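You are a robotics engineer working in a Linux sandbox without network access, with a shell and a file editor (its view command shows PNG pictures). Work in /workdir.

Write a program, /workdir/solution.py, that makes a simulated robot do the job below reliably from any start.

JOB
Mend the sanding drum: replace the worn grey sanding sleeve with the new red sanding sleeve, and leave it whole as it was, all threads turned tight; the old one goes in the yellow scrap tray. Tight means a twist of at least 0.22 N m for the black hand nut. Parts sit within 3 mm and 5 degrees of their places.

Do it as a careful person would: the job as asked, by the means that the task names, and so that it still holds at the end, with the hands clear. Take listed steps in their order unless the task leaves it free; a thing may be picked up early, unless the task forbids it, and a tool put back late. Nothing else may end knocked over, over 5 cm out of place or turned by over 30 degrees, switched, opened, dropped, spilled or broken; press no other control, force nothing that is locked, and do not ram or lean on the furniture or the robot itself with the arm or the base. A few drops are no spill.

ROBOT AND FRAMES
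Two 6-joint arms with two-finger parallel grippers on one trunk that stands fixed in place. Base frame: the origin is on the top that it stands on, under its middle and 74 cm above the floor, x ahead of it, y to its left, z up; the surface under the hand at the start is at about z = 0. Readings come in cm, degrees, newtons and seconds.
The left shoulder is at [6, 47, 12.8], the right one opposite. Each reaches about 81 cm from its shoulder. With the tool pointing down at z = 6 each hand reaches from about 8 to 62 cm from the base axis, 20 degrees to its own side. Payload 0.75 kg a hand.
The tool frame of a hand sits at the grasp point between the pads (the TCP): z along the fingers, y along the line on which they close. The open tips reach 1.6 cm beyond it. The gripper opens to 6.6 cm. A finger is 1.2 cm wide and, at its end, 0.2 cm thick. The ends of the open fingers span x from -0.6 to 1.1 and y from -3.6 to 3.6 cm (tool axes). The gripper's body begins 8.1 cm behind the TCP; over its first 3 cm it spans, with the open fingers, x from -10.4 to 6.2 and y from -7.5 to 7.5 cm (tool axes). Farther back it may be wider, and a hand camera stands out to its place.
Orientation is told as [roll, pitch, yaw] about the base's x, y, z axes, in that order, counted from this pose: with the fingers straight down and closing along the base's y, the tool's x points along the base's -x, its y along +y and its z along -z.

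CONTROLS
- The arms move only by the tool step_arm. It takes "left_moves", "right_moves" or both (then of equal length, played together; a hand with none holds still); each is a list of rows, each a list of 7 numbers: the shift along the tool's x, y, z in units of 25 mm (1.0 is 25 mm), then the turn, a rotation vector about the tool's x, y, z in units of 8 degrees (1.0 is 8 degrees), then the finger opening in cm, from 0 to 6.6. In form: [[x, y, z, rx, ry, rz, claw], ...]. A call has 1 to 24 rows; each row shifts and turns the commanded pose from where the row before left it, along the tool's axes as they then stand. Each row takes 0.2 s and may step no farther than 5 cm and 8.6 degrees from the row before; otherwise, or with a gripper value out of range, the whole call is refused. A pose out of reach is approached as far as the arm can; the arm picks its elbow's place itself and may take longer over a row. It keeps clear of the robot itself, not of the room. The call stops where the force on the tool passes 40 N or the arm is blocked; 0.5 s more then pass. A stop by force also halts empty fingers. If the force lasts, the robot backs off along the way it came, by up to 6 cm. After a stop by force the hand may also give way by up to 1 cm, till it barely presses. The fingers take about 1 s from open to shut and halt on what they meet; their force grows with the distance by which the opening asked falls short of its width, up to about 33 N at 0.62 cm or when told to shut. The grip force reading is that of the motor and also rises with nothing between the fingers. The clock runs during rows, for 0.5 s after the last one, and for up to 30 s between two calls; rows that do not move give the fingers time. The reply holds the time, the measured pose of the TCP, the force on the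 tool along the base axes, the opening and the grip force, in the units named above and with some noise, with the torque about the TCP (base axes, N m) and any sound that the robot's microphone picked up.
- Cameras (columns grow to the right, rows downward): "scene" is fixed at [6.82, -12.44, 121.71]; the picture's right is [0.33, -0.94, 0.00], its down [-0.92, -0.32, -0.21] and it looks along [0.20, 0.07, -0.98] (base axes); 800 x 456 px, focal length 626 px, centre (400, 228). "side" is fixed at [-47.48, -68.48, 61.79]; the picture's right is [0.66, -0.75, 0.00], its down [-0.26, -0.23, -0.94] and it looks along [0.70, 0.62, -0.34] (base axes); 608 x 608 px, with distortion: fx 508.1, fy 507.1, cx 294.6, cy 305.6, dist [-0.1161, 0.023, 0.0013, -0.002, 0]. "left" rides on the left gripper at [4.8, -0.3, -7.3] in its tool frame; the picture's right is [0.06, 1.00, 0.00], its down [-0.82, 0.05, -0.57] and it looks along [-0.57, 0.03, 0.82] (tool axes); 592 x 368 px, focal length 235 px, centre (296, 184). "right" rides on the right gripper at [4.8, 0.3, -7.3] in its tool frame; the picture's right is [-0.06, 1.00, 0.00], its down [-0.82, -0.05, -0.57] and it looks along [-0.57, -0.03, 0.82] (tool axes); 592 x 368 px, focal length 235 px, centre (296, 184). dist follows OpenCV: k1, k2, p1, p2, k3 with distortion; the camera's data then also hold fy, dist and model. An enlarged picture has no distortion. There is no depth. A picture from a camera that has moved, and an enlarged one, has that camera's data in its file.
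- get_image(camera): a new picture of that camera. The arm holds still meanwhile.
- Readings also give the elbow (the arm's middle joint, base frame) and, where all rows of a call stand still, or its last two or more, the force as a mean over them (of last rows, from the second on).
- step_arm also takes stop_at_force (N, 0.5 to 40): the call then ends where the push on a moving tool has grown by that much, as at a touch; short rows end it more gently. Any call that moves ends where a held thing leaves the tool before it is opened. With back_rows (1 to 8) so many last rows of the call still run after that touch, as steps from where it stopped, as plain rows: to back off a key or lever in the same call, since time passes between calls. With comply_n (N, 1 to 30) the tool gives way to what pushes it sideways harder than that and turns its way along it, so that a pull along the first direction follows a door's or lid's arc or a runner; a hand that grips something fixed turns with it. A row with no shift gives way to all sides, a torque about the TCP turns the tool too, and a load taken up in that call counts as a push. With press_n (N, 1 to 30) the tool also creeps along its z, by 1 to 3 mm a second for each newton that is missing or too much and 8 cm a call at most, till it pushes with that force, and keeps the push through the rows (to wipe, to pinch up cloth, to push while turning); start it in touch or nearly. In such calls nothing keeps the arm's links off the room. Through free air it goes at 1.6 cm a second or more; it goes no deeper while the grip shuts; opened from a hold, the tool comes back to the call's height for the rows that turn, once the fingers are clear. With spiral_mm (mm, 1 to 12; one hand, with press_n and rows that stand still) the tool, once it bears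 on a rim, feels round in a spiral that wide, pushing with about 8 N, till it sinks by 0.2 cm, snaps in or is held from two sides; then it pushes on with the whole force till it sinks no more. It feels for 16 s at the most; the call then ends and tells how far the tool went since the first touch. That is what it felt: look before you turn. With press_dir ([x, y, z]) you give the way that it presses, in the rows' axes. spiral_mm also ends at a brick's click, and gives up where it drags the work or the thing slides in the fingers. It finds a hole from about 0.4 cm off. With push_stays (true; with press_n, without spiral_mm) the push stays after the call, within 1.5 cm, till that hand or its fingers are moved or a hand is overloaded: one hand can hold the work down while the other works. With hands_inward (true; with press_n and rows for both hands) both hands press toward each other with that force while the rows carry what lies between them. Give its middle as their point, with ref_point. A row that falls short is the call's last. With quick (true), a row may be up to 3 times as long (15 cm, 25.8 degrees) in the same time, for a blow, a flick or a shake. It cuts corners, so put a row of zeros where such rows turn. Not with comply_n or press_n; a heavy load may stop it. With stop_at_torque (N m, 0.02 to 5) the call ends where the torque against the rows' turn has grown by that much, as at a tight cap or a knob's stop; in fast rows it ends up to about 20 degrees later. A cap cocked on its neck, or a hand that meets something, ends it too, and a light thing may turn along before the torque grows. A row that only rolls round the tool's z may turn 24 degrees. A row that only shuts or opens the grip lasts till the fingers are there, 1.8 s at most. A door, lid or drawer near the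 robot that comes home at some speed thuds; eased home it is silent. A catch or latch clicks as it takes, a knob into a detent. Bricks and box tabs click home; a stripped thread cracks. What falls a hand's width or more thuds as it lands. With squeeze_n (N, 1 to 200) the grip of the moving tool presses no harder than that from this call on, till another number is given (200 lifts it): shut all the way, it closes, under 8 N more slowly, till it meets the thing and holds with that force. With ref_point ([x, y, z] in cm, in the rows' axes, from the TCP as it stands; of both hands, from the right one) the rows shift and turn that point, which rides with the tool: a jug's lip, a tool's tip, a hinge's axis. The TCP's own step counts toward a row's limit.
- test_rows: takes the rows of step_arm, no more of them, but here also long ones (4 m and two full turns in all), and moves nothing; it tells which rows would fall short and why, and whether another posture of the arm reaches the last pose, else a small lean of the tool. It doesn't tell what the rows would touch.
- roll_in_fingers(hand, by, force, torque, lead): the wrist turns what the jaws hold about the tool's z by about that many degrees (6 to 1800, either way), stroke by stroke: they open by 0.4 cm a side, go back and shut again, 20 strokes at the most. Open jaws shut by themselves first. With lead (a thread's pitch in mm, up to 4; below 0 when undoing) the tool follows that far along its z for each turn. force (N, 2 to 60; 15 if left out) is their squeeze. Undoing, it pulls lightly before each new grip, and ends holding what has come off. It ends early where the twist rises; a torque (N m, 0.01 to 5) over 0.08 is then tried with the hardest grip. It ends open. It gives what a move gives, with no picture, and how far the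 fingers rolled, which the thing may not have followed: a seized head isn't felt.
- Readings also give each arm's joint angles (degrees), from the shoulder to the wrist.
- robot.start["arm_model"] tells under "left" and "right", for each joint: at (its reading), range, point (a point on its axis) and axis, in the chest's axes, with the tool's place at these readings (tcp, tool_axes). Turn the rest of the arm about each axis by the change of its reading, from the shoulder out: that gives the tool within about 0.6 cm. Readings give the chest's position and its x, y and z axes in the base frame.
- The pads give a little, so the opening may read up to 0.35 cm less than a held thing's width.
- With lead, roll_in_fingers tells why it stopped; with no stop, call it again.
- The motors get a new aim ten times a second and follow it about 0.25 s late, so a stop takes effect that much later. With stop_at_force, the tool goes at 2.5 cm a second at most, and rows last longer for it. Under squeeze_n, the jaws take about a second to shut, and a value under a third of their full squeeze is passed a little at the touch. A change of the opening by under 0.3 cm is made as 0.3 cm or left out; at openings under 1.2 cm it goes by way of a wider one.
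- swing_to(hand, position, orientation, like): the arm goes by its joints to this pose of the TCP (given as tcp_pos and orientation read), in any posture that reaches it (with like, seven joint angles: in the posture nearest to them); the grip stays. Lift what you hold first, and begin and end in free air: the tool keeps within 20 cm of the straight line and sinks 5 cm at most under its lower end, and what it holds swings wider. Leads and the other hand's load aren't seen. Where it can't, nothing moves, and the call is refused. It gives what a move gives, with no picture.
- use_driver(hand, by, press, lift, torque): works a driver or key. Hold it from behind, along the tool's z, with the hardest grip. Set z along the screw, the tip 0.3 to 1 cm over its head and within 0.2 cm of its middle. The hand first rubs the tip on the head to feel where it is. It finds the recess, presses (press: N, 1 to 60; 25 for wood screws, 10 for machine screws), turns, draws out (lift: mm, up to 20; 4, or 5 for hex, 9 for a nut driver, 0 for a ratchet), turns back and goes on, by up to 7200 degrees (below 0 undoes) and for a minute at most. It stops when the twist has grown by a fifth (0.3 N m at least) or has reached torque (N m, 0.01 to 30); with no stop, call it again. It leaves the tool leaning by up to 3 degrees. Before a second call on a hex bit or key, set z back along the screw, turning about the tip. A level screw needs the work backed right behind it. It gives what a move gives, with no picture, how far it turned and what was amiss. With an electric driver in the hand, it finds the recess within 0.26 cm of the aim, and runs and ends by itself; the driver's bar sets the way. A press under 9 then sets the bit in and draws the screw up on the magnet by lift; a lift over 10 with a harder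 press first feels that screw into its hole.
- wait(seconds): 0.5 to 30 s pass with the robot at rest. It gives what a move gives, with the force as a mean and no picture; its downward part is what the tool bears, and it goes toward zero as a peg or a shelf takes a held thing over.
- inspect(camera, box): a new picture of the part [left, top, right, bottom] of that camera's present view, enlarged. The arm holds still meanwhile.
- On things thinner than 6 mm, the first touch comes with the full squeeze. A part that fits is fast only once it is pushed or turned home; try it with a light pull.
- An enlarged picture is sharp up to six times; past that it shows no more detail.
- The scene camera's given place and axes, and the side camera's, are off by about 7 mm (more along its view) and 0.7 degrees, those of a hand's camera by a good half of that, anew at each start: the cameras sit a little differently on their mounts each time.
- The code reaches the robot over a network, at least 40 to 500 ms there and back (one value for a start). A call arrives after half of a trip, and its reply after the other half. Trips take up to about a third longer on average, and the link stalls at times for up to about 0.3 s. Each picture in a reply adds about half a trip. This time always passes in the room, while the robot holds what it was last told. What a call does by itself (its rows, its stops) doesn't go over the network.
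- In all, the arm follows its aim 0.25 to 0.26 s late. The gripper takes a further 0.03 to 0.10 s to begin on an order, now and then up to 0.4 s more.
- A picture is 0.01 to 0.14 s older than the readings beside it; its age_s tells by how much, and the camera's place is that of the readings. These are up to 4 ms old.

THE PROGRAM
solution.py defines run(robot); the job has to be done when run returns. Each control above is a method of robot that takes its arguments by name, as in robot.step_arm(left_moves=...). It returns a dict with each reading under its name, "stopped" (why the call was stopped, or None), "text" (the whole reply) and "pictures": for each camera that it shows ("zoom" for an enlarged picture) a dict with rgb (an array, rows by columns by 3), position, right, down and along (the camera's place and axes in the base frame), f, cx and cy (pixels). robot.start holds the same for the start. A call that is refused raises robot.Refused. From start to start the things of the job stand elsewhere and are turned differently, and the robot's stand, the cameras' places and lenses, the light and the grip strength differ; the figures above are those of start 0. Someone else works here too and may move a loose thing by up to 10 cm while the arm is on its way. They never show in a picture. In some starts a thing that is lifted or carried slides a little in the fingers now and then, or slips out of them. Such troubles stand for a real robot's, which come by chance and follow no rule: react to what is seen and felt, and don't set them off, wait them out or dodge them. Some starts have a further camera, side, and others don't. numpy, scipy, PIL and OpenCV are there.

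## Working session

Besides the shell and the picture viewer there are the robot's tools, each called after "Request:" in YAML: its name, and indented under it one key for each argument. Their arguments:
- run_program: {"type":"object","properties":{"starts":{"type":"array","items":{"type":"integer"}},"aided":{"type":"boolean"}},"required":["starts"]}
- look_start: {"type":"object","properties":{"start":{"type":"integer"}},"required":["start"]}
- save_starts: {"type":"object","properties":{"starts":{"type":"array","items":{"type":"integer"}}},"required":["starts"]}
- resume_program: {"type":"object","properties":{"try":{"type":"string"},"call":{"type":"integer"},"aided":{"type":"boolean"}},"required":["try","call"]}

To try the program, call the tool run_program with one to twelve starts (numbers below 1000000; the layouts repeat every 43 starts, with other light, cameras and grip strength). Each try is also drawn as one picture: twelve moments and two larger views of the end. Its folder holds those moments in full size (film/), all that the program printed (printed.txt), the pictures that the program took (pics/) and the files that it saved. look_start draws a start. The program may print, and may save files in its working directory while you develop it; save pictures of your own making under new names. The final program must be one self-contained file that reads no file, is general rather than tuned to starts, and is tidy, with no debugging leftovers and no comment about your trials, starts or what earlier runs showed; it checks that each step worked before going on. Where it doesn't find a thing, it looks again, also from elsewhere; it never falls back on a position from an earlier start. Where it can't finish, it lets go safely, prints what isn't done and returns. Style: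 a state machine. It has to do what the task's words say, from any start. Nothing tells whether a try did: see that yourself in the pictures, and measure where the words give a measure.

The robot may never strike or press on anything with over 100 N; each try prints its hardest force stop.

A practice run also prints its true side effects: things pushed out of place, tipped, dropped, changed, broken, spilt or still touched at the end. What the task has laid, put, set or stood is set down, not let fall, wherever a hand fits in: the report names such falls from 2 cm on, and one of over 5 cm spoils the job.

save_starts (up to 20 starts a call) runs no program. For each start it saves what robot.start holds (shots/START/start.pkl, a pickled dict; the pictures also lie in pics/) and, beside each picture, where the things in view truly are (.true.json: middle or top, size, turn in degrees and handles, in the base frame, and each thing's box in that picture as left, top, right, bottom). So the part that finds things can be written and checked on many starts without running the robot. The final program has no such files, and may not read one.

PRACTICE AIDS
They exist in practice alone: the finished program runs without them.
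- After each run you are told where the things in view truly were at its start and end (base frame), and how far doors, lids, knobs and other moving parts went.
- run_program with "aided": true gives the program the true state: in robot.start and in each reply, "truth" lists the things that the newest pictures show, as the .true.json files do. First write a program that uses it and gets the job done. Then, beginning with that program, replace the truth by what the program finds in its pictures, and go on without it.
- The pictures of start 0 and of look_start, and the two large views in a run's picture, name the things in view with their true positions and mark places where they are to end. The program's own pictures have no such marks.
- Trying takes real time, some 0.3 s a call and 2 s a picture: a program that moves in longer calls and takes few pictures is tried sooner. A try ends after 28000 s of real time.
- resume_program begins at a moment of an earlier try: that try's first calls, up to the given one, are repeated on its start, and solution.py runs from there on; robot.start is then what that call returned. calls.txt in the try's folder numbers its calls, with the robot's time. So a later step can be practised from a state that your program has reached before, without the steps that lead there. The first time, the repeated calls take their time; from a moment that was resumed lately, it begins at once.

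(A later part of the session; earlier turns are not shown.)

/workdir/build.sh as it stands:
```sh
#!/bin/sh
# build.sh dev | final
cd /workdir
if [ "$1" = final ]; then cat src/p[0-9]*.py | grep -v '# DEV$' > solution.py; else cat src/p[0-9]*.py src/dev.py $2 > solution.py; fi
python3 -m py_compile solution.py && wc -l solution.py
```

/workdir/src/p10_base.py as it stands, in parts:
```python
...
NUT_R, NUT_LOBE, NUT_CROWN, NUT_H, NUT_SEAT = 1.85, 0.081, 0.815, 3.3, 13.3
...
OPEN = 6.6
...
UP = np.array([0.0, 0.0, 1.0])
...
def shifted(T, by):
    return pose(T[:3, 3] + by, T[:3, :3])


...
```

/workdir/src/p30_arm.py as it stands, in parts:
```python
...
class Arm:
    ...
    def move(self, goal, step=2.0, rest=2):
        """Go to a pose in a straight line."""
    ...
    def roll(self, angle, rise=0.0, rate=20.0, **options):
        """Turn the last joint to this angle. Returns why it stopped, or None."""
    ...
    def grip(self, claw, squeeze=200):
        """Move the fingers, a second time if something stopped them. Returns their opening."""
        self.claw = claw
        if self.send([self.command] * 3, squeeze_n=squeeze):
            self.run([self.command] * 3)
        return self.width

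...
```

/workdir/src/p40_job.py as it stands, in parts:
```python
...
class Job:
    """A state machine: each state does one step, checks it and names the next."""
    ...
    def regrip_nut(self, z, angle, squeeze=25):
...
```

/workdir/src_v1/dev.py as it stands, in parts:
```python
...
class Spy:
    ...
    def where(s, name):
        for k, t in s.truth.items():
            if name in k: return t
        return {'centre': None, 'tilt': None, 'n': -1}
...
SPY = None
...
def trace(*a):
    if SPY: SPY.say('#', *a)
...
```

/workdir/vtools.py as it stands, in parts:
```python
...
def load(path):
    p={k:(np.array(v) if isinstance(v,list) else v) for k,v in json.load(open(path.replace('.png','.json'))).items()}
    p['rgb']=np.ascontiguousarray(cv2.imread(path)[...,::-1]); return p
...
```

```bash
cd /workdir && for d in runs/03[789]_start*; do echo "== $d"; cat $d/printed.txt | cut -c1-1500; done; tail -40 runs/039_start202/solution.py
```

```text
== runs/037_start202
130.0
deg 3 23/130:62 20/128:81 18/128:94
[('new red s', -147.0, 0, [4.6, 12.1]), ('aluminium', -98.0, 0, [12.1, 13.3]), ('black han', 128.0, 0, [13.3, 16.6]), ('worn grey', -76.0, 0, [0.4, 7.9]), ('yellow sc', -110.0, 0, [0.0, 3.5]), ('turned ch', -90.0, 0, [0.0, 5.5]), ('cork back', -90.0, 0, [0.0, 3.1])]
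deg -3 17/128:15 18/128:-45 22/132:-19 24/132:-56 26/133:-73 29/135:-70 33/139:-54 36/142:-52 39/145:-43 42/148:-32 45/151:-31 49/155:-28 52/158:-24 55/161:-21 58/164:-22 61/167:-11 64/170:-13 67/173:-5 70/176:-8 74/180:-7 76/183:-7 80/186:-4 82/188:-7 86/191:-7 88/195:-10 92/198:-12 95/201:0 98/204:-7 100/206:-9 104/210:-4 106/213:-3 109/216:-4 113/219:-3 116/222:-7 119/225:-5 122/228:-5 125/231:-6 128/234:-6 131/237:-1 134/240:1 137/243:-7 140/246:-5 143/249:-5 146/252:-2 149/255:-5
[('new red s', -147.0, 0, [4.6, 12.1]), ('aluminium', -98.0, 0, [12.1, 13.3]), ('black han', -105.0, 0, [13.3, 16.6]), ('worn grey', -76.0, 0, [0.4, 7.9]), ('yellow sc', -110.0, 0, [0.0, 3.5]), ('turned ch', -90.0, 0, [0.0, 5.5]), ('cork back', -90.0, 0, [0.0, 3.1])]
deg 2 148/254:10 145/251:6 144/249:10 142/248:7 139/245:5 138/244:13 135/241:3 134/240:8 131/237:7 129/235:6 127/233:5 125/231:6 124/229:9 122/227:6 120/225:9 118/224:7 116/221:5 113/219:5 111/217:6 110/215:8 108/214:7 106/211:6 104/209:3 102/208:8 100/205:0 98/204:8 96/201:10 94/199:11 92/198:4 89/195:8 87/193:6 86/191:3 84/189:7 82/187:10 80/185:3 78/184:6 75/181:5 74/180:3 72/178:7 70/175:8 68/174:10 66/172:11 64/170:10 62/168:12 60/166:14 58/164:16 56/162:18 54/160:13 52/157:8 50/156:18 48/154:21 46/152:15 45/151:36 43/149:34 41/147:41 39/145:46 37/143:39 35/141:47 33/139:53 32/138:58 30/135:60 28/134:73 26/133:82 24/133:87
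[('new red s', -147.0, 0, [4.6, 12.1]), ('aluminium', -98.0, 0, [12.1, 13.3]), ('black han', 133.0, 0, [13.3, 16.6]), ('worn grey', -76.0, 0, [0.4, 7.9]), ('yellow sc', -110.0, 0, [0.0, 3.5]), ('turned ch', -90.0, 0, [0.0, 5.5]), ('cork back', -90.0, 0, [0.0, 3.1])]
== runs/038_start202
64.0
t: 831.0
left_tcp_pos: [36.14, 14.89, 16.22]
left_orientation: [2.2, 2.9, -92.6]
left_ft_force: [-1.1, 4.1, 0.2]
left_mean force: [-1.18, 2.28, 0.35]
left_moment: [-0.11, 0.19, 0.49]
left_grip_width: 3.84
left_gripper_force: 31.0
left_joint angles: [48.4, 16.9, 0.0, 80.0, -3.7, 83.6, -43.9]
left_elbow: [15.61, 36.22, 39.8]
right_tcp_pos: [30.03, -46.97, 32.63]
right_orientation: [0.0, 0.6, 0.1]
right_ft_force: [-0.1, 0.1, 0.6]
right_mean force: [0.18, -0.2, -0.07]
right_moment: [0.01, 0.02, 0.01]
right_grip_width: 6.59
right_gripper_force: 0.0
right_joint angles: [0.1, -19.1, 0.0, 90.7, 0.0, 109.0, -0.1]
right_elbow: [1.82, -47.03, 43.11]
left joints allow a turn about the tool's z of: [130.0, -220.0]
chest position: [0.0, 0.0, 12.81]
chest axes: [[1.0, 0.0, 0.0], [0.0, 1.0, 0.0], [0.0, 0.0, 1.0]]
deg -2 -44/64:13 -44/64:-34 -42/66:-34 -39/68:-22 -37/71:-24 -35/72:-28 -33/75:-25 -31/76:-23 -29/78:-26 -27/81:-14 -25/83:-22 -23/85:-22 -21/86:-19 -19/89:-24 -17/90:-31 -15/92:-26 -13/94:-21 -11/96:-24 -9/98:-26 -7/100:-22 -5/103:-26 -3/105:-20 -1/107:-17 1/109:-14 3/111:-18 5/113:-18 8/115:-11 10/117:-12 11/119:-8 13/121:-6 15/123:-10 16/123:-50 17/124:-63 20/125:-64 21/126:-59 23/128:-62 25/129:-75 27/131:-67 29/133:-63 31/135:-68 34/138:-54 36/139:-58 38/142:-48 41/145:-22 43/147:-17 45/149:-13 47/151:-13 50/153:-13 52/155:-9 54/157:-3 55/159:-3 58/161:-5 60/163:-5 62/165:-6 64/167:-7 66/169:-5 67/171:-19 69/173:-3 72/175:-10 74/177:-6
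[('new red s', -145.0, 0, [4.6, 12.1]), ('aluminium', -96.0, 0, [12.1, 13.3]), ('black han', 177.0, 0, [13.3, 16.6]), ('worn grey', -76.0, 0, [0.4, 7.9]), ('yellow sc', -110.0, 0, [0.0, 3.5]), ('turned ch', -90.0, 0, [0.0, 5.5]), ('cork back', -90.0, 0, [0.0, 3.1])]
deg 2 73/176:5 71/174:9 69/172:7 66/170:5 65/168:4 63/166:12 61/165:18 59/162:11 56/160:13 55/158:13 53/156:17 51/155:14 49/152:17 46/150:6 45/148:14 43/147:26 41/145:15 40/144:45 38/142:52 36/140:33 33/137:27 32/136:45 29/133:23 28/133:66 27/133:68 25/132:75 23/131:80 22/131:83 20/130:88
[('new red s', -146.0, 0, [4.6, 12.1]), ('aluminium', -96.0, 0, [12.1, 13.3]), ('black han', 130.0, 0, [13.3, 16.6]), ('worn grey', -76.0, 0, [0.4, 7.9]), ('yellow sc', -110.0, 0, [0.0, 3.5]), ('turned ch', -90.0, 0, [0.0, 5.5]), ('cork back', -90.0, 0, [0.0, 3.1])]
== runs/039_start202
270.0
deg -2 271:-5[z15.0] 274:-10 275:-10 277:-8 280:-9 281:-8 284:-9 285:-11 287:-2 289:-11 292:-9 293:-2 295:-7 298:-4 299:-4 301:-6 303:-10 306:-1 307:-3 309:-6 311:-5 313:-4 315:-2 317:-5 319:-6 321:-7 324:-9 325:-11 327:-4 329:-6 331:-9 333:-5 335:-3 337:-8 340:-3 341:-6 343:-2 345:-6 347:-11 350:-4 352:-7 353:-8 356:-7 357:-4 359:-4 1:-7 3:-7 5:-2 7:-6 10:0 q -60.0 [('new red s', 111.0), ('aluminium', -90.0), ('worn grey', -90.0)]
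deg 3 7:8[z15.0] 4:10 1:7 359:9 356:13 353:11 349:10 347:8 344:9 341:7 338:4 335:7 332:6 329:3 326:3 323:6 320:5 317:6 314:5 311:7 308:8 305:4 302:5 299:9 296:3 293:7 291:7 287:6 284:4 281:7 279:5 275:8 273:10 270:13 267:20[z14.9] 264:11 261:6 258:9 255:18 252:24 250:37 247:36 244:46 241:35 239:52 238:54 236:62 235:68 233:50 230:62 228:77 227:82 221:11 218:14 215:18 212:13 209:14 206:20 205:14 205:5 205:10 205:9 204:15 204:11 204:10 204:12 204:10 204:13 204:12 203:15 q -175.0 [('new red s', 111.0), ('aluminium', -92.0), ('worn grey', -91.0)]
import numpy as np
def run(robot):
    seen = {}
    def yaw():
        r = robot.inspect(camera='left', box=[200, 60, 400, 260])
        seen.update({t['name']: t for t in r.get('truth', []) if 'yaw' in t}); return seen['black hand nut']['yaw'] % 360
    def rows(deg, n, claw, **k):
        r = robot.step_arm(left_moves=[[0, 0, 0, 0, 0, deg / 8, claw]] * n, **k)
        for l in r['text'].split('\n'):
            if 'heard' in l or 'stopped' in l: print(l)
        return r
    def go(deg, n, limit):
        out = []; z = None
        for k in range(n):
            r = rows(deg, 1, 0); y = yaw(); zz = seen['black hand nut']['centre'][2]
            out.append(f"{y:.0f}:{100 * r['left_moment'][2]:.0f}" + (f"[z{zz}]" if zz != z else '')); z = zz
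            if abs(r['left_moment'][2]) > limit: break
        print('deg', deg, ' '.join(out), 'q', r['left_joint angles'][-1], [(k[:9], t['yaw']) for k, t in seen.items() if 'flange' in k or 'sleeve' in k])
    def regrip(deg):
        rows(0, 3, 5.4); rows(deg / 10, 10, 5.4); rows(0, 4, 0, squeeze_n=200)
    print(yaw())
    rows(0, 3, 0, squeeze_n=200)
    go(-2, 50, 2); regrip(-60); go(3, 70, 0.85)
```

```bash
cd /workdir && cat > x_head.py <<'EOF'
import numpy as np
def run(robot):
    seen = {}
    def yaw():
        r = robot.inspect(camera='left', box=[200, 60, 400, 260])
        seen.update({t['name']: t for t in r.get('truth', []) if 'yaw' in t}); return seen['black hand nut']['yaw'] % 360
    def rows(deg, n, claw, dz=0, **k):
        r = robot.step_arm(left_moves=[[0, 0, dz / 2.5, 0, 0, deg / 8, claw]] * n, **k)
        for l in r['text'].split('\n'):
            if not l.startswith(('left_', 'right_', 'chest', 't:', 'left joints allow')): print('!', l)
        return r
    def go(deg, n, limit, look=1):
        out = []
        for k in range(n):
            r = rows(deg, 1, 0)
            out.append((f"{yaw():.0f}" if k % look == 0 else '') + f":{100 * r['left_moment'][2]:.0f}")
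            if abs(r['left_moment'][2]) > limit: break
        print('deg', deg, ' '.join(out), 'F', r['left_ft_force'], 'q', r['left_joint angles'][-1], [(k[:9], t['yaw'], t['centre'], t['tilt']) for k, t in seen.items() if 'flange' in k or 'red' in k or 'nut' in k])
    def regrip(deg):
        rows(0, 3, 5.4); rows(deg / 10, 10, 5.4); rows(0, 4, 0, squeeze_n=200)
EOF
cat x_head.py > solution.py; cat >> solution.py <<'EOF'
    print(yaw(), seen['black hand nut'])
    go(1, 14, 0.7); go(-1, 30, 2, 3); go(1, 35, 0.7, 3)
EOF
sed -n '440,450p' runs/040_start212/calls.txt
```

```text
440 827.0 s inspect
441 829.3 s step_arm
442 830.9 s step_arm
443 832.1 s step_arm
444 834.3 s step_arm
445 835.9 s step_arm
446 837.5 s step_arm
447 839.0 s step_arm
448 840.4 s step_arm
449 841.7 s step_arm
450 843.2 s step_arm
```

Request:
resume_program:
  try: "040_start212"
  call: 447
  aided: true

```text
start 212: the program ran to its end; ended at 929 s after 116 calls; force stops 0; side effects: sd knob is still touched; picture: runs/041_start212/film.png
truly, at the start (base frame, cm): new red sanding sleeve middle [9.7, 15.3, 3.8], turned -62.0 degrees; aluminium drum flange middle [30.8, 14.7, 12.7], turned -90.0 degrees; black hand nut middle [30.8, 14.7, 15.0], turned -90.0 degrees; worn grey sanding sleeve middle [30.8, 14.7, 8.4], turned -90.0 degrees; yellow scrap tray top [19.7, 29.2, 0.4], turned -86.0 degrees; leaflet middle [54.2, -44.8, 13.3], turned -90.0 degrees; yellow scrap tray middle [19.7, 29.2, 1.8], turned -86.0 degrees; leaflet middle [50.0, 22.7, 13.3], turned -92.0 degrees; cork backing block middle [21.8, -21.8, 1.5], turned -90.0 degrees; turned cherry bowl middle [34.8, -16.3, 2.8], turned -90.0 degrees
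truly, at the end (base frame, cm): new red sanding sleeve middle [30.8, 14.8, 8.3], turned -33.0 degrees; aluminium drum flange middle [30.8, 14.6, 12.7], turned -88.0 degrees; black hand nut middle [30.8, 14.7, 14.9], turned 129.0 degrees; worn grey sanding sleeve middle [20.5, 28.5, 4.2], turned -89.0 degrees; yellow scrap tray top [19.7, 29.2, 0.4], turned -86.0 degrees; leaflet middle [50.0, 22.7, 13.3], turned -92.0 degrees; yellow scrap tray middle [19.7, 29.2, 1.8], turned -86.0 degrees; leaflet middle [54.2, -44.8, 13.3], turned -90.0 degrees; turned cherry bowl middle [34.8, -16.3, 2.8], turned -90.0 degrees; cork backing block middle [21.8, -21.8, 1.5], turned -90.0 degrees
145.0 {'name': 'black hand nut', 'centre': [30.8, 14.7, 14.9], 'size': [4.0, 4.0, 3.3], 'yaw': 145.0, 'tilt': 0, 'foot_top_z': [13.3, 16.6]}
deg 1 144:19 143:2 143:15 141:15 141:28 140:30 139:10 138:15 137:17 136:18 135:20 134:13 133:25 132:13 F [-4.3, 3.0, 0.7] q -33.3 [('new red s', -33.0, [30.8, 14.8, 8.3], 0), ('aluminium', -88.0, [30.8, 14.7, 12.7], 0), ('black han', 132.0, [30.8, 14.7, 14.9], 0)]
deg -1 132:-3 :-14 :-16 135:-15 :-30 :-45 137:-42 :-41 :-33 140:-27 :-19 :-8 143:-11 :-10 :-17 146:-16 :-5 :-8 149:-11 :-5 :-14 152:-11 :-12 :-7 155:-8 :-4 :-8 158:-5 :-14 :-1 F [-3.2, 2.8, 2.7] q -4.6 [('new red s', -33.0, [30.8, 14.8, 8.4], 0), ('aluminium', -88.0, [30.8, 14.6, 12.7], 0), ('black han', 158.0, [30.8, 14.7, 14.9], 0)]
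deg 1 160:4 :4 :4 157:8 :8 :9 154:27 :13 :7 151:8 :10 :23 149:19 :24 :3 146:12 :9 :12 142:11 :23 :14 139:13 :12 :17 137:14 :17 :14 134:15 :16 :15 131:22 :16 :37 130:45 :57 F [-4.3, 3.3, 2.1] q -36.6 [('new red s', -33.0, [30.8, 14.8, 8.3], 0), ('aluminium', -88.0, [30.8, 14.6, 12.7], 0), ('black han', 130.0, [30.8, 14.7, 14.9], 0)]
```

```bash
cd /workdir && head -3 runs/039_start202/calls.txt; grep -n "state unscrew" -A14 runs/040_start212/trace.txt | cut -c1-150 | head -24; grep -n "state unscrew" -A12 runs/040_start213/trace.txt | cut -c1-150 | head -16
```

```text
1 4.3 s step_arm
2 6.4 s step_arm
3 6.7 s inspect
46:# state unscrew_nut
47-28 step_arm n7  t63.5 [28.43, 18.3, 20.89] [-1.8, 3.8, -49.3] F[6.7, -8.2, 3.6] Mz-0.05 w6.61 g0.1 
48-29 inspect {'camera': 'left', 'box': [123, 81, 444, 280]}
49-# on drum 1.00 nut [31.97 15.11 14.92] 0.0 | true [30.8, 14.7, 15.0] 0 
50-30 step_arm n6  t66.1 [30.67, 15.42, 21.35] [-1.9, 2.2, -49.3] F[-5.5, 6.7, -3.3] Mz-0.02 w6.61 g0.1 
51-31 step_arm n4  t67.7 [30.76, 15.33, 19.62] [-1.9, 2.0, -49.2] F[0.5, -0.4, 4.2] Mz-0.01 w6.61 g0.1 
52-32 step_arm n7  t69.8 [30.81, 15.4, 16.48] [-1.9, 2.0, -49.1] F[-0.1, -0.6, 4.2] Mz0.03 w6.61 g0.0 
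53-33 step_arm n3 {'squeeze_n': 200} t71.4 [30.79, 15.39, 16.43] [-2.0, 2.1, -49.0] F[-0.2, -0.7, 3.7] Mz-0.03 w5.4 g0.1 
54-34 step_arm n11  t74.4 [30.81, 15.38, 16.28] [1.1, -2.7, 150.1] F[-0.2, 0.4, 1.9] Mz-0.02 w5.4 g0.0 
55-35 step_arm n2  t75.5 [30.84, 15.37, 16.09] [1.1, -3.0, 149.5] F[-5.2, 5.8, -1.5] Mz0.0 w5.4 g0.1 
56-36 step_arm n3 {'squeeze_n': 25} t77.5 [30.78, 15.3, 16.03] [1.3, -3.1, 149.4] F[-4.1, 4.0, 0.8] Mz0.05 w3.85 g22.6 
57-37 step_arm n18  t81.9 [30.83, 15.33, 16.11] [3.0, -1.5, 109.2] F[-2.2, 3.5, 3.3] Mz-0.04 w3.85 g22.4 
58-38 step_arm n3 {'squeeze_n': 200} t83.4 [30.85, 15.35, 16.1] [2.9, -1.6, 109.2] F[-1.1, 2.5, 1.1] Mz-0.02 w5.45 g0.0 
59-39 step_arm n18  t87.8 [30.89, 15.36, 16.04] [1.1, -3.0, 149.3] F[0.5, -0.5, 0.8] Mz0.03 w5.45 g0.0 
60-40 step_arm n3 {'squeeze_n': 25} t89.8 [30.77, 15.33, 16.05] [1.3, -3.3, 149.2] F[-0.1, -0.7, 5.0] Mz-0.06 w3.85 g22.4 
46:# state unscrew_nut
47-28 step_arm n7  t57.6 [28.97, 18.24, 21.26] [1.3, 3.8, -54.1] F[7.3, -8.8, 3.4] Mz-0.01 w6.59 g0.0 
48-29 inspect {'camera': 'left', 'box': [115, 74, 455, 286]}
49-# on drum 1.00 nut [31.44 14.41 14.94] 0.0 | true [30.8, 14.7, 15.0] 0 
50-30 step_arm n6  t59.8 [31.07, 15.37, 21.72] [1.4, 1.9, -53.7] F[-5.3, 7.7, -3.8] Mz-0.04 w6.59 g0.0 
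51-31 step_arm n4  t61.2 [31.15, 15.26, 19.95] [1.4, 1.6, -53.8] F[-0.6, 0.3, 3.9] Mz-0.02 w6.59 g0.1 
52-32 step_arm n2  t62.2 [31.17, 15.17, 19.63] [0.9, 1.7, -53.8] F[0.2, -0.3, 4.6] Mz0.01 w6.59 g0.1 
53-33 step_arm n7  t64.3 [31.21, 15.24, 16.39] [0.8, 1.9, -53.9] F[0.2, -0.7, 4.4] Mz0.04 w6.59 g0.1 
54-34 step_arm n3 {'squeeze_n': 200} t65.7 [31.2, 15.28, 16.29] [0.7, 2.0, -53.9] F[0.4, -0.9, 3.7] Mz0.03 w5.4 g0.0 
55-35 step_arm n10  t68.4 [31.26, 15.29, 16.1] [-1.7, -1.8, 148.2] F[-2.1, 2.7, 1.3] Mz0.02 w5.4 g0.1 
56-36 step_arm n2  t69.4 [31.22, 15.27, 16.12] [-1.8, -1.8, 147.8] F[-1.5, 3.1, -0.2] Mz0.05 w5.4 g0.0 
57-37 step_arm n2  t70.4 [31.22, 15.25, 16.13] [-1.7, -1.8, 147.8] F[-3.3, 5.1, -2.1] Mz0.01 w5.4 g0.1 
58-38 step_arm n3 {'squeeze_n': 25} t72.2 [31.15, 15.2, 16.15] [-1.7, -1.8, 147.6] F[-2.7, 4.1, 1.0] Mz-0.02 w3.86 g22.4 
```

```bash
cd /workdir && cat x_head.py > solution.py; cat >> solution.py <<'EOF'
    print(yaw())
    for torque in (0.22, 0.3, 0.3, 0.45, 0.6, 0.8, 1.2):
        r = robot.roll_in_fingers(hand='left', by=200, force=15, torque=torque, lead=1.25)
        print(torque, [l for l in r['text'].split('\n') if not l.startswith(('left_', 'right_', 'chest', 'left joints allow'))], yaw(), seen['black hand nut']['centre'], r['left_joint angles'][-1])
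EOF
```

```text
(no output)
```

Request:
resume_program:
  try: "040_start212"
  call: 33
  aided: true

```text
start 212: the program ran to its end; ended at 148 s after 15 calls; force stops 0; side effects: none; picture: runs/042_start212/film.png
truly, at the start (base frame, cm): new red sanding sleeve middle [9.7, 15.3, 3.8], turned -62.0 degrees; aluminium drum flange middle [30.8, 14.7, 12.7], turned -90.0 degrees; black hand nut middle [30.8, 14.7, 15.0], turned -90.0 degrees; worn grey sanding sleeve middle [30.8, 14.7, 8.4], turned -90.0 degrees; yellow scrap tray top [19.7, 29.2, 0.4], turned -86.0 degrees; leaflet middle [54.2, -44.8, 13.3], turned -90.0 degrees; yellow scrap tray middle [19.7, 29.2, 1.8], turned -86.0 degrees; leaflet middle [50.0, 22.7, 13.3], turned -92.0 degrees; cork backing block middle [21.8, -21.8, 1.5], turned -90.0 degrees; turned cherry bowl middle [34.8, -16.3, 2.8], turned -90.0 degrees
truly, at the end (base frame, cm): new red sanding sleeve middle [9.7, 15.3, 3.8], turned -62.0 degrees; aluminium drum flange middle [30.8, 14.7, 12.7], turned -90.0 degrees; black hand nut middle [30.8, 14.7, 14.9], turned -121.0 degrees; worn grey sanding sleeve middle [30.8, 14.7, 8.4], turned -90.0 degrees; yellow scrap tray top [19.7, 29.2, 0.4], turned -86.0 degrees; leaflet middle [50.0, 22.7, 13.3], turned -92.0 degrees; yellow scrap tray middle [19.7, 29.2, 1.8], turned -86.0 degrees; turned cherry bowl middle [34.8, -16.3, 2.8], turned -90.0 degrees; leaflet middle [54.2, -44.8, 13.3], turned -90.0 degrees; cork backing block middle [21.8, -21.8, 1.5], turned -90.0 degrees
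270.0
0.22 ['t: 85.5', 'fingers rolled: 8.0', 'strokes: 2', 'stopped: the twist at the wrist rose to the torque asked for'] 247.0 [30.8, 14.7, 14.9] -18.9
0.3 ['t: 99.3', 'fingers rolled: 0.0', 'strokes: 2', 'stopped: the twist at the wrist rose to the torque asked for'] 243.0 [30.8, 14.7, 14.9] -21.9
0.3 ['t: 113.1', 'fingers rolled: 0.0', 'strokes: 2', 'stopped: the twist at the wrist rose to the torque asked for'] 244.0 [30.8, 14.7, 14.9] -25.8
0.45 ['t: 139.3', 'fingers rolled: 130.0', 'strokes: 2', 'stopped: the grip shut on nothing'] 239.0 [30.8, 14.7, 14.9] -174.9
0.6 ['t: 141.9', 'fingers rolled: 0.0', 'strokes: 0', 'stopped: the jaws are shut, and hold nothing'] 239.0 [30.8, 14.7, 14.9] -174.9
0.8 ['t: 144.7', 'fingers rolled: 0.0', 'strokes: 0', 'stopped: the jaws are shut, and hold nothing'] 239.0 [30.8, 14.7, 14.9] -174.9
1.2 ['t: 147.3', 'fingers rolled: 0.0', 'strokes: 0', 'stopped: the jaws are shut, and hold nothing'] 239.0 [30.8, 14.7, 14.9] -174.9
```

```bash
cd /workdir && cat > src/dev_noflange.py <<'EOF'


# experiment: the nut's twist against its angle with no flange under it
def _skip(self): return self.fit_nut
_skip.__name__ = 'fit_flange'
Job.fit_flange = _skip
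def tighten_nut(self):
    arm = self.arm
    def yaw():
        arm.robot.inspect(camera='left', box=[200, 60, 400, 260]); t = SPY.where('nut'); return t['yaw'] % 360, t['centre'][2]
    def sweep(angles, limit):
        out = []
        for k, angle in enumerate(angles):
            arm.roll(angle); m = arm.reply['left_moment'][2]
            out.append((f'{yaw()[0]:.0f}' if k % 3 == 0 else '') + f':{100 * m:.0f}')
            if abs(m) > limit: break
        print('sweep', ' '.join(out), yaw())
        return angle
    print('at stop', yaw())
    self.regrip_nut(yaw()[1] - 1.65, 60, squeeze=200)
    sweep(np.arange(60, 110, 2), 2)
    a = sweep(np.arange(110, -100, -2), 0.85)
    sweep(np.arange(a, 110, 2), 2)
    arm.grip(OPEN); arm.move(shifted(arm.goal, UP * 5), step=1.0)
    return None
Job.tighten_nut = tighten_nut
EOF
./build.sh dev src/dev_noflange.py
```

```text
1653 solution.py
```

Request:
run_program:
  starts: [212]
  aided: true

```text
start 212: the program ran to its end; ended at 873 s after 504 calls; force stops 0; side effects: none; picture: runs/043_start212/film.png
truly, at the start (base frame, cm): new red sanding sleeve middle [9.7, 15.3, 3.8], turned -62.0 degrees; aluminium drum flange middle [30.8, 14.7, 12.7], turned -90.0 degrees; black hand nut middle [30.8, 14.7, 15.0], turned -90.0 degrees; worn grey sanding sleeve middle [30.8, 14.7, 8.4], turned -90.0 degrees; yellow scrap tray top [19.7, 29.2, 0.4], turned -86.0 degrees; leaflet middle [54.2, -44.8, 13.3], turned -90.0 degrees; yellow scrap tray middle [19.7, 29.2, 1.8], turned -86.0 degrees; leaflet middle [50.0, 22.7, 13.3], turned -92.0 degrees; cork backing block middle [21.8, -21.8, 1.5], turned -90.0 degrees; turned cherry bowl middle [34.8, -16.3, 2.8], turned -90.0 degrees
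truly, at the end (base frame, cm): rubber drum core middle [30.8, 14.7, 8.4], turned -90.0 degrees; new red sanding sleeve middle [30.9, 14.8, 8.4], turned -34.0 degrees; aluminium drum flange middle [19.8, 14.1, 0.6], turned 166.0 degrees; black hand nut middle [30.8, 14.7, 15.0], turned -132.0 degrees; worn grey sanding sleeve middle [20.5, 28.6, 4.2], turned -89.0 degrees; yellow scrap tray top [19.7, 29.2, 0.4], turned -86.0 degrees; leaflet middle [50.0, 22.7, 13.3], turned -92.0 degrees; yellow scrap tray middle [19.7, 29.2, 1.8], turned -86.0 degrees; leaflet middle [54.2, -44.8, 13.3], turned -90.0 degrees; turned cherry bowl middle [34.8, -16.3, 2.8], turned -90.0 degrees; cork backing block middle [21.8, -21.8, 1.5], turned -90.0 degrees
at stop (171.0, 14.9)
sweep 171:2 :-33 :-34 176:-34 :-32 :-26 182:-29 :-28 :-22 188:-18 :-19 :-20 194:-7 :-10 :-10 200:-7 :-2 :-5 206:-3 :-4 :-4 212:-2 :-7 :-11 218:-9 (218.0, 15.0)
sweep 220:-7 :3 :4 215:5 :7 :8 209:7 :12 :5 203:7 :5 :9 197:6 :14 :11 192:16 :12 :18 187:22 :27 :24 181:29 :34 :32 175:32 :32 :34 171:72 :59 :68 171:75 :82 :89 (171.0, 14.9)
sweep 171:91 :52 :5 172:-30 :-31 :-38 178:-34 :-32 :-23 184:-27 :-25 :-19 191:-18 :-15 :-12 197:-9 :-6 :-6 203:-6 :-6 :-4 209:-3 :-5 :-6 215:-8 :-4 :-2 221:-4 :-9 :-5 227:-7 :-4 (228.0, 15.0)
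The drum has its new sleeve, the nut is tight and the old sleeve is in the tray.
```

```bash
cd /workdir && grep "^# stroke" runs/043_start212/trace.txt | cut -c1-160 | tail -3; grep -c "^# stroke" runs/043_start212/trace.txt runs/040_start212/trace.txt; grep "^# \(fit\|on drum\)" runs/043_start212/trace.txt runs/040_start212/trace.txt | cut -c1-130; tail -4 runs/043_start212/calls.txt; grep -n "step_arm" runs/043_start212/trace.txt | tail -4 | cut -c1-140
cat > x_head.py <<'EOF'
import numpy as np
def run(robot):
    seen = {}
    def yaw():
        r = robot.inspect(camera='left', box=[200, 60, 400, 260])
        seen.update({t['name']: t for t in r.get('truth', []) if 'yaw' in t}); return seen['black hand nut']['yaw'] % 360
    def rows(deg, n, claw, dz=0, **k):
        r = robot.step_arm(left_moves=[[0, 0, dz / 2.5, 0, 0, deg / 8, claw]] * n, **k)
        for l in r['text'].split('\n'):
            if not l.startswith(('left_', 'right_', 'chest', 't:', 'left joints allow')): print('!', l)
        return r
    def go(deg, n, limit, look=1):
        out = []; z = None
        for k in range(n):
            r = rows(deg, 1, 0)
            out.append((f"{yaw():.0f}" if k % look == 0 else '') + f":{100 * r['left_moment'][2]:.0f}")
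            zz = [t['centre'][2] for k, t in sorted(seen.items()) if 'flange' in k or 'nut' in k or ('sleeve' in k and t['centre'][2] > 6)]
            if zz != z: out.append(str(zz)); z = zz
            if abs(r['left_moment'][2]) > limit: break
        print('deg', deg, ' '.join(out), 'F', r['left_ft_force'], 'q', r['left_joint angles'][-1], [(k[:9], t['yaw']) for k, t in seen.items() if 'flange' in k or 'sleeve' in k or 'nut' in k])
    def regrip(deg):
        rows(0, 3, 5.4); rows(deg / 10, 10, 5.4); rows(0, 4, 0, squeeze_n=200)
EOF
cat x_head.py > solution.py; cat >> solution.py <<'EOF'
    print(yaw())
    regrip(-130); go(3, 60, 1.0); regrip(-150); go(3, 60, 1.0); go(-3, 60, 1.2)
EOF
```

```text
# stroke None -159.1327330720406 [0.5, 0.02, 0.02]
# stroke None -159.06598778968024 [0.21, 0.0, 0.05]
# stroke stopped in row 7 (left hand): the torque grew by the amount asked; the commanded pose is now the measured one -102.07549088422664 [0.07, 0.15, -0.15]
runs/043_start212/trace.txt:7
runs/040_start212/trace.txt:7
runs/043_start212/trace.txt:# on drum 1.00 nut [32.   15.08 14.97] 0.0 | true [30.8, 14.7, 15.0] 0 
runs/043_start212/trace.txt:# on drum 0.77 flange [31.99 15.09 12.78] 0.0 | true [30.8, 14.7, 12.7] 0 
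runs/043_start212/trace.txt:# on drum 0.90 worn sleeve [32.02 15.06  8.31] 0.0 | true [30.8, 14.7, 8.4] 0 
runs/043_start212/trace.txt:# fit new sleeve -0.02304146467006074
runs/043_start212/trace.txt:# on drum 0.94 new sleeve [32.04 15.16  8.41] 0.0 | true [30.9, 14.8, 8.4] 0 
runs/043_start212/trace.txt:# fit nut 0.6784252642539528
runs/043_start212/trace.txt:# on drum 0.82 nut [31.99 15.05 15.61] 0.0 | true [30.8, 14.7, 15.7] 0 
runs/043_start212/trace.txt:# on drum 0.79 nut [31.99 15.08 15.66] 0.0 | true [30.8, 14.7, 15.7] 0 
runs/040_start212/trace.txt:# on drum 1.00 nut [31.97 15.11 14.92] 0.0 | true [30.8, 14.7, 15.0] 0 
runs/040_start212/trace.txt:# on drum 0.82 flange [31.95 15.11 12.71] 0.0 | true [30.8, 14.7, 12.7] 0 
runs/040_start212/trace.txt:# on drum 0.88 worn sleeve [31.99 15.12  8.35] 0.0 | true [30.8, 14.7, 8.4] 0 
runs/040_start212/trace.txt:# fit new sleeve 0.003999092182507269
runs/040_start212/trace.txt:# on drum 0.94 new sleeve [31.96 15.18  8.26] 0.0 | true [30.8, 14.8, 8.4] 0 
runs/040_start212/trace.txt:# fit flange 0.2821077671590668
runs/040_start212/trace.txt:# on drum 0.76 flange [31.96 15.08 12.7 ] 0.0 | true [30.8, 14.7, 12.7] 0 
runs/040_start212/trace.txt:# fit nut 0.7800376365999604
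runs/040_start212/trace.txt:# on drum 0.94 nut [32.   15.11 15.64] 0.0 | true [30.8, 14.7, 15.7] 0 
runs/040_start212/trace.txt:# on drum 0.94 nut [31.98 15.12 15.67] 0.0 | true [30.8, 14.7, 15.7] 0 
runs/040_start212/trace.txt:# on drum 0.98 nut [31.96 15.11 14.94] 0.0 | true [30.8, 14.7, 14.9] 0 
runs/040_start212/trace.txt:# on drum 1.00 nut [31.95 15.11 14.96] 0.0 | true [30.8, 14.7, 14.9] 0 
runs/040_start212/trace.txt:# on drum 1.00 nut [31.97 15.1  14.98] 0.0 | true [30.8, 14.7, 15.0] 0 
501 868.9 s step_arm
502 869.1 s inspect
503 871.0 s step_arm
504 873.4 s step_arm
696:499 step_arm n3  t867.0 [30.93, 15.35, 16.18] [3.3, 1.5, 55.7] F[-3.4, 4.4, 0.1] Mz-0.07 w3.83 g29.1 
698:501 step_arm n3  t868.9 [30.92, 15.35, 16.18] [3.3, 1.4, 57.3] F[-3.2, 4.1, 0.7] Mz-0.04 w3.83 g29.4 
700:503 step_arm n3 {'squeeze_n': 200} t871.0 [30.94, 15.27, 16.17] [3.1, 1.6, 57.5] F[1.9, -2.5, 1.8] Mz-0.05 w6.61 g0.1 
701:504 step_arm n8  t873.4 [30.96, 15.25, 20.3] [4.1, 1.3, 57.5] F[0.2, 0.5, -4.2] Mz0.01 w6.61 g0.2 
```

Request:
resume_program:
  try: "040_start212"
  call: 33
  aided: true

```text
start 212: the program ran to its end; ended at 265 s after 275 calls; force stops 1, the hardest at 46 N; side effects: sd knob is still touched; picture: runs/044_start212/film.png
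truly, at the start (base frame, cm): new red sanding sleeve middle [9.7, 15.3, 3.8], turned -62.0 degrees; aluminium drum flange middle [30.8, 14.7, 12.7], turned -90.0 degrees; black hand nut middle [30.8, 14.7, 15.0], turned -90.0 degrees; worn grey sanding sleeve middle [30.8, 14.7, 8.4], turned -90.0 degrees; yellow scrap tray top [19.7, 29.2, 0.4], turned -86.0 degrees; leaflet middle [54.2, -44.8, 13.3], turned -90.0 degrees; yellow scrap tray middle [19.7, 29.2, 1.8], turned -86.0 degrees; leaflet middle [50.0, 22.7, 13.3], turned -92.0 degrees; cork backing block middle [21.8, -21.8, 1.5], turned -90.0 degrees; turned cherry bowl middle [34.8, -16.3, 2.8], turned -90.0 degrees
truly, at the end (base frame, cm): new red sanding sleeve middle [9.7, 15.3, 3.8], turned -62.0 degrees; aluminium drum flange middle [30.8, 14.7, 12.7], turned -92.0 degrees; black hand nut middle [30.8, 14.7, 14.9], turned 168.0 degrees; worn grey sanding sleeve middle [30.8, 14.7, 8.3], turned -91.0 degrees; yellow scrap tray top [19.7, 29.2, 0.4], turned -86.0 degrees; leaflet middle [50.0, 22.7, 13.3], turned -92.0 degrees; yellow scrap tray middle [19.7, 29.2, 1.8], turned -86.0 degrees; turned cherry bowl middle [34.8, -16.3, 2.8], turned -90.0 degrees; leaflet middle [54.2, -44.8, 13.3], turned -90.0 degrees; cork backing block middle [21.8, -21.8, 1.5], turned -90.0 degrees
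black han', 165.0), ('worn grey', -92.0)]
deg 3 165:68 [12.7, 14.9, 8.3] 165:89 165:97 165:78 165:74 165:65 165:72 165:85 165:93 165:92 165:81 165:92 165:100 165:103 F [1.3, -3.2, 0.6] q 63.9 [('new red s', -62.0), ('aluminium', -93.0), ('black han', 165.0), ('worn grey', -92.0)]
! stops so far: 1, the hardest at 46 N
! stopped in row 1 (left hand): the force on the tool passed its limit at 46 N (the readings are from after the stop); the commanded pose is now the measured one
! stops so far: 1, the hardest at 46 N
! stops so far: 1, the hardest at 46 N
! stops so far: 1, the hardest at 46 N
! stops so far: 1, the hardest at 46 N
! stops so far: 1, the hardest at 46 N
! stops so far: 1, the hardest at 46 N
! stops so far: 1, the hardest at 46 N
! stops so far: 1, the hardest at 46 N
! stops so far: 1, the hardest at 46 N
! stops so far: 1, the hardest at 46 N
! left hand out of reach, approached as far as the arm can: row 1 (row 1: joint 6 at its end (1 is at the shoulder); short by 0.1 cm and 3.0 degrees)
! stops so far: 1, the hardest at 46 N
! stopped in row 1 (left hand): the held thing left the tool; the commanded pose is now the measured one
! stops so far: 1, the hardest at 46 N
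! stops so far: 1, the hardest at 46 N
! stops so far: 1, the hardest at 46 N
! stops so far: 1, the hardest at 46 N
! stops so far: 1, the hardest at 46 N
! stops so far: 1, the hardest at 46 N
! stops so far: 1, the hardest at 46 N
! stops so far: 1, the hardest at 46 N
! stops so far: 1, the hardest at 46 N
! stops so far: 1, the hardest at 46 N
! stops so far: 1, the hardest at 46 N
! stops so far: 1, the hardest at 46 N
! stops so far: 1, the hardest at 46 N
! stops so far: 1, the hardest at 46 N
! stops so far: 1, the hardest at 46 N
! stops so far: 1, the hardest at 46 N
! stops so far: 1, the hardest at 46 N
! stops so far: 1, the hardest at 46 N
! stops so far: 1, the hardest at 46 N
deg -3 165:38 [12.7, 14.9, 8.3] 165:-41 165:-99 166:-107 166:-93 166:-86 166:-80 166:-89 166:-100 167:-110 167:-108 167:-98 167:-97 167:-79 167:-97 168:-98 168:-112 168:-94 169:-92 169:-98 169:-95 169:-81 169:-82 169:-93 169:-80 169:-81 169:-90 169:-100 170:-108 170:8 170:-19 170:-32 170:-41 170:-18 170:-33 170:-39 170:-28 170:-41 170:-26 167:-9 167:-1 167:-5 167:-3 167:5 167:-1 167:1 167:-1 167:2 167:-2 167:6 167:-4 167:2 167:1 167:1 167:1 168:10 168:6 168:8 168:-1 168:3 F [6.2, -8.5, 8.3] q 175.8 [('new red s', -62.0), ('aluminium', -92.0), ('black han', 168.0), ('worn grey', -91.0)]
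```

```bash
cd /workdir && grep -v "^! stops so far" runs/044_start212/printed.txt | head -4 | cut -c1-1200
```

```text
270.0
deg 3 268:6 [12.7, 14.9, 8.4] 265:7 262:7 259:13 [12.7, 14.9, 8.3] 256:26 [12.7, 14.9, 8.4] 253:30 251:35 248:35 [12.7, 14.9, 8.3] 244:37 241:27 [12.7, 14.9, 8.4] 238:25 235:18 232:17 [12.7, 14.9, 8.3] 229:15 [12.7, 14.9, 8.4] 227:29 [12.7, 14.9, 8.3] 224:31 [12.7, 14.9, 8.4] 222:71 [12.7, 14.9, 8.3] 221:88 219:84 217:82 215:76 215:71 215:57 214:65 214:78 213:74 211:76 209:70 208:76 206:76 204:46 201:12 198:22 195:22 192:35 189:30 187:45 184:35 180:28 177:22 174:35 171:26 168:35 165:34 165:74 165:66 165:78 165:87 165:99 165:85 165:79 165:63 165:68 165:88 165:96 165:82 165:76 165:64 165:76 165:86 F [-0.5, -1.3, 2.1] q -44.7 [('new red s', -62.0), ('aluminium', -93.0), ('black han', 165.0), ('worn grey', -92.0)]
deg 3 165:68 [12.7, 14.9, 8.3] 165:89 165:97 165:78 165:74 165:65 165:72 165:85 165:93 165:92 165:81 165:92 165:100 165:103 F [1.3, -3.2, 0.6] q 63.9 [('new red s', -62.0), ('aluminium', -93.0), ('black han', 165.0), ('worn grey', -92.0)]
! stopped in row 1 (left hand): the force on the tool passed its limit at 46 N (the readings are from after the stop); the commanded pose is now the measured one
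```

```bash
cd /workdir && sed -i "s/if not l.startswith(('left_', 'right_', 'chest', 't:', 'left joints allow')): print/if not l.startswith(('left_', 'right_', 'chest', 't:', 'left joints allow', 'stops so far')): print/" x_head.py && cat x_head.py > solution.py; cat >> solution.py <<'EOF'
    print(yaw())
    go(2, 45, 0.6); go(-2, 26, 2, 2)
    print(rows(0, 4, 0, dz=0.3)['left_ft_force'])
    go(2, 45, 0.6); go(-2, 26, 2, 2)
    print(rows(0, 7, 0, dz=-0.35)['left_ft_force'])
    go(2, 45, 0.6); go(-2, 26, 2, 2)
EOF
```

```text
(no output)
```

Request:
resume_program:
  try: "043_start212"
  call: 501
  aided: true

```text
start 212: the program ran to its end; ended at 1075 s after 286 calls; force stops 0; side effects: sd knob is still touched; picture: runs/045_start212/film.png
truly, at the start (base frame, cm): new red sanding sleeve middle [9.7, 15.3, 3.8], turned -62.0 degrees; aluminium drum flange middle [30.8, 14.7, 12.7], turned -90.0 degrees; black hand nut middle [30.8, 14.7, 15.0], turned -90.0 degrees; worn grey sanding sleeve middle [30.8, 14.7, 8.4], turned -90.0 degrees; yellow scrap tray top [19.7, 29.2, 0.4], turned -86.0 degrees; leaflet middle [54.2, -44.8, 13.3], turned -90.0 degrees; yellow scrap tray middle [19.7, 29.2, 1.8], turned -86.0 degrees; leaflet middle [50.0, 22.7, 13.3], turned -92.0 degrees; cork backing block middle [21.8, -21.8, 1.5], turned -90.0 degrees; turned cherry bowl middle [34.8, -16.3, 2.8], turned -90.0 degrees
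truly, at the end (base frame, cm): rubber drum core middle [30.8, 14.7, 8.4], turned -90.0 degrees; new red sanding sleeve middle [30.9, 14.8, 8.4], turned -34.0 degrees; aluminium drum flange middle [19.8, 14.1, 0.6], turned 166.0 degrees; black hand nut middle [30.8, 14.7, 15.0], turned -141.0 degrees; worn grey sanding sleeve middle [20.5, 28.6, 4.2], turned -89.0 degrees; leaflet middle [50.0, 22.7, 13.3], turned -92.0 degrees; yellow scrap tray middle [19.7, 29.2, 1.8], turned -86.0 degrees; leaflet middle [54.2, -44.8, 13.3], turned -90.0 degrees; turned cherry bowl middle [34.8, -16.3, 2.8], turned -90.0 degrees; cork backing block middle [21.8, -21.8, 1.5], turned -90.0 degrees
228.0
deg 2 227:8 [0.6, 15.0, 8.4] 225:-2 223:3 222:5 220:4 217:6 216:0 214:2 211:4 209:1 207:1 205:8 204:2 202:1 199:6 198:7 196:10 194:12 192:14 190:17 188:17 186:21 184:19 182:30 180:22 179:35 177:29 174:30 172:36 171:60 [0.6, 14.9, 8.4] 171:87 F [2.5, -4.1, 2.2] q 49.7 [('new red s', -34.0), ('aluminium', 166.0), ('black han', 171.0), ('worn grey', -89.0)]
deg -2 171:43 [0.6, 15.0, 8.4] :-8 172:-31 [0.6, 14.9, 8.4] :-35 176:-31 [0.6, 15.0, 8.4] :-32 180:-27 :-31 184:-26 :-21 189:-21 :-21 193:-17 :-11 197:-8 :-2 201:-4 :-2 205:-4 :-3 209:-8 :-6 213:-5 :-6 217:-10 :1 F [-2.3, 3.4, 0.6] q 97.6 [('new red s', -34.0), ('aluminium', 166.0), ('black han', -143.0), ('worn grey', -89.0)]
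[2.4, -0.2, 17.6]
deg 2 217:0 [0.6, 15.0, 8.4] 216:3 214:4 212:7 210:4 208:6 206:5 204:1 202:4 200:6 198:6 196:12 195:10 193:12 191:15 189:19 187:24 185:21 183:23 181:22 179:29 177:30 175:33 [0.6, 14.9, 8.4] 173:29 171:33 171:78 F [-0.6, 1.4, 13.1] q 49.5 [('new red s', -34.0), ('aluminium', 166.0), ('black han', 171.0), ('worn grey', -89.0)]
deg -2 171:41 [0.6, 14.9, 8.4] :-10 172:-33 :-34 176:-32 [0.6, 15.0, 8.4] :-41 180:-33 :-37 184:-30 :-30 188:-16 :-22 193:-17 :-17 197:-14 :-9 201:-6 :-7 205:-8 :-10 209:-7 :-9 213:-9 :-7 217:-6 :-8 F [-2.8, 4.1, 12.9] q 97.5 [('new red s', -34.0), ('aluminium', 166.0), ('black han', -143.0), ('worn grey', -89.0)]
[-4.2, 4.0, -17.8]
deg 2 218:10 [0.6, 15.0, 8.4] 216:7 214:9 212:7 210:5 208:7 206:9 204:4 202:10 200:10 198:11 196:9 194:12 192:17 190:18 188:21 186:26 184:25 182:31 180:27 179:37 177:33 175:38 173:39 171:56 171:83 F [-0.1, -3.2, -5.1] q 49.4 [('new red s', -34.0), ('aluminium', 166.0), ('black han', 171.0), ('worn grey', -89.0)]
deg -2 171:48 [0.6, 15.0, 8.4] :-10 173:-35 :-26 177:-31 :-32 180:-33 :-25 184:-23 :-22 189:-20 :-16 193:-14 :-13 197:-9 :-5 201:-4 :-5 205:-2 :-6 209:-3 :-5 213:-6 :-4 217:-2 :-2 F [-4.9, 5.2, -13.1] q 97.7 [('new red s', -34.0), ('aluminium', 166.0), ('black han', -143.0), ('worn grey', -89.0)]
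```

```bash
cd /workdir && cat > an7.py <<'EOF'
import pickle, sys, glob
for d in sorted(sum([glob.glob(f'runs/{a}_start*') for a in sys.argv[1:]], [])):
    try: f = open(d + '/views.pkl', 'rb')
    except FileNotFoundError: continue
    out = []
    while True:
        try: v = pickle.load(f)
        except EOFError: break
        if v['tag'].startswith('on drum') and v.get('part') == 'nut':
            t = next((t for k, t in v['truth'].items() if 'nut' in k), None)
            if t: out.append((t['yaw'] % 360, t['centre'][2]))
    qs = [l.split()[-4] for l in open(d + '/trace.txt') if l.startswith('# stroke stopped')]
    n = sum(l.startswith('# stroke') for l in open(d + '/trace.txt'))
    tw = [l.strip()[9:] for l in open(d + '/trace.txt') if l.startswith('# twists')]
    print(d[5:], out[1:], n, [q[:6] for q in qs], 'travel', (out[2][0] - out[3][0]) % 360 if len(out) > 3 else None)
EOF
python3 an7.py 043 040 033 031 032
```

```text
031_start155 [(184.0, 15.7), (184.0, 15.7), (145.0, 14.9)] 7 ['-119.5'] travel 39.0
031_start156 [(146.0, 15.7), (146.0, 15.7), (91.0, 14.9)] 7 ['-123.5'] travel 55.0
031_start157 [(182.0, 15.7), (182.0, 15.7), (142.0, 14.9)] 7 ['-125.6'] travel 40.0
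031_start158 [(184.0, 15.7), (184.0, 15.7), (148.0, 14.9)] 7 ['-118.5'] travel 36.0
031_start159 [(183.0, 15.7), (183.0, 15.7), (137.0, 14.9)] 7 ['-125.7'] travel 46.0
031_start160 [(195.0, 15.7), (195.0, 15.7), (150.0, 14.9)] 7 ['-118.4'] travel 45.0
031_start161 [(186.0, 15.7), (186.0, 15.7), (141.0, 14.9)] 7 ['-125.0'] travel 45.0
031_start162 [(185.0, 15.7), (185.0, 15.7), (140.0, 14.9)] 7 ['-125.6'] travel 45.0
031_start163 [(186.0, 15.7), (186.0, 15.7), (153.0, 14.9)] 7 ['-111.0'] travel 33.0
031_start164 [(188.0, 15.7), (188.0, 15.7), (140.0, 14.9)] 7 ['-126.1'] travel 48.0
031_start165 [(180.0, 15.7), (180.0, 15.7), (136.0, 14.9)] 7 ['-123.9'] travel 44.0
031_start166 [(190.0, 15.7), (190.0, 15.7), (158.0, 14.9)] 7 ['-113.1'] travel 32.0
033_start153 [(183.0, 15.7), (183.0, 15.7), (132.0, 14.9), (132.0, 14.9), (220.0, 15.0)] 7 ['-134.9'] travel 51.0
033_start201 [(184.0, 15.7), (184.0, 15.7), (137.0, 14.9), (137.0, 14.9), (226.0, 15.0)] 7 ['-125.3'] travel 47.0
033_start202 [(183.0, 15.7), (183.0, 15.7), (152.0, 14.9), (152.0, 14.9), (241.0, 15.0)] 7 ['-108.3'] travel 31.0
033_start204 [(186.0, 15.7), (186.0, 15.7), (153.0, 14.9), (153.0, 14.9), (242.0, 15.0)] 7 ['-108.4'] travel 33.0
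040_start147 [(183.0, 15.7), (183.0, 15.7), (152.0, 14.9), (152.0, 14.9), (205.0, 15.0)] 7 ['-107.6'] travel 31.0
040_start156 [(146.0, 15.7), (146.0, 15.7), (102.0, 14.9), (102.0, 14.9), (155.0, 15.0)] 7 ['-119.2'] travel 44.0
040_start202 [(185.0, 15.7), (185.0, 15.7), (140.0, 14.9), (140.0, 14.9), (193.0, 15.0)] 7 ['-121.1'] travel 45.0
040_start204 [(183.0, 15.7), (183.0, 15.7), (135.0, 14.9), (135.0, 14.9), (188.0, 15.0)] 7 ['-106.0'] travel 48.0
040_start210 [(188.0, 15.7), (188.0, 15.7), (143.0, 14.9), (143.0, 14.9), (195.0, 15.0)] 7 ['-117.9'] travel 45.0
040_start211 [(183.0, 15.7), (183.0, 15.7), (135.0, 14.9), (135.0, 14.9), (187.0, 15.0)] 7 ['-120.1'] travel 48.0
040_start212 [(188.0, 15.7), (188.0, 15.7), (145.0, 14.9), (145.0, 14.9), (196.0, 15.0)] 7 ['-121.5'] travel 43.0
040_start213 [(182.0, 15.7), (182.0, 15.7), (140.0, 14.9), (140.0, 14.9), (193.0, 15.0)] 7 ['-119.4'] travel 42.0
043_start212 [(187.0, 15.7), (187.0, 15.7)] 7 ['-102.0'] travel None
```

```bash
cd /workdir && cat > src/dev_sweep.py <<'EOF'


# experiment: the nut's twist against its angle, as far as it goes
def tighten_nut(self):
    arm = self.arm
    def yaw():
        arm.robot.inspect(camera='left', box=[200, 60, 400, 260]); t = SPY.where('nut'); return t['yaw'] % 360, t['centre'][2]
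    def sweep(angles, stuck):
        out, ys, z = [], [], None
        for k, angle in enumerate(angles):
            stop = arm.roll(angle); m = arm.reply['left_moment'][2]; y, zz = yaw(); ys.append(y)
            out.append(f'{y:.0f}:{100 * m:.0f}' + (f'[{zz}]' if zz != z else '')); z = zz
            if stop: out.append(stop[:60]); break
            if len(ys) > stuck and abs(ys[-1] - ys[-stuck]) < 1.5: break
        trace('sweep', ' '.join(out), 'g', arm.reply['left_gripper_force'])
        return angle
    trace('at stop', yaw())
    self.regrip_nut(NUT_SEAT, 100, squeeze=200)
    sweep(np.arange(100, 150, 3), 9)
    a = sweep(np.arange(150, -160, -3), 12)
    self.regrip_nut(NUT_SEAT, 60, squeeze=200)
    a = sweep(np.arange(60, -100, -3), 12)
    self.regrip_nut(NUT_SEAT, -60, squeeze=200)
    sweep(np.arange(-60, 100, 3), 12)
    arm.grip(OPEN); arm.move(shifted(arm.goal, UP * 5), step=1.0)
    return None
Job.tighten_nut = tighten_nut
EOF
cat > src/dev_skip.py <<'EOF'


def _skip(self): return self.fit_nut
_skip.__name__ = 'fit_flange'
Job.fit_flange = _skip
EOF
cat > src/dev_skip2.py <<'EOF'


def _skip(self): return self.fit_flange
_skip.__name__ = 'fit_new_sleeve'
Job.fit_new_sleeve = _skip
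EOF
./build.sh dev src/dev_sweep.py
```

```text
1654 solution.py
```

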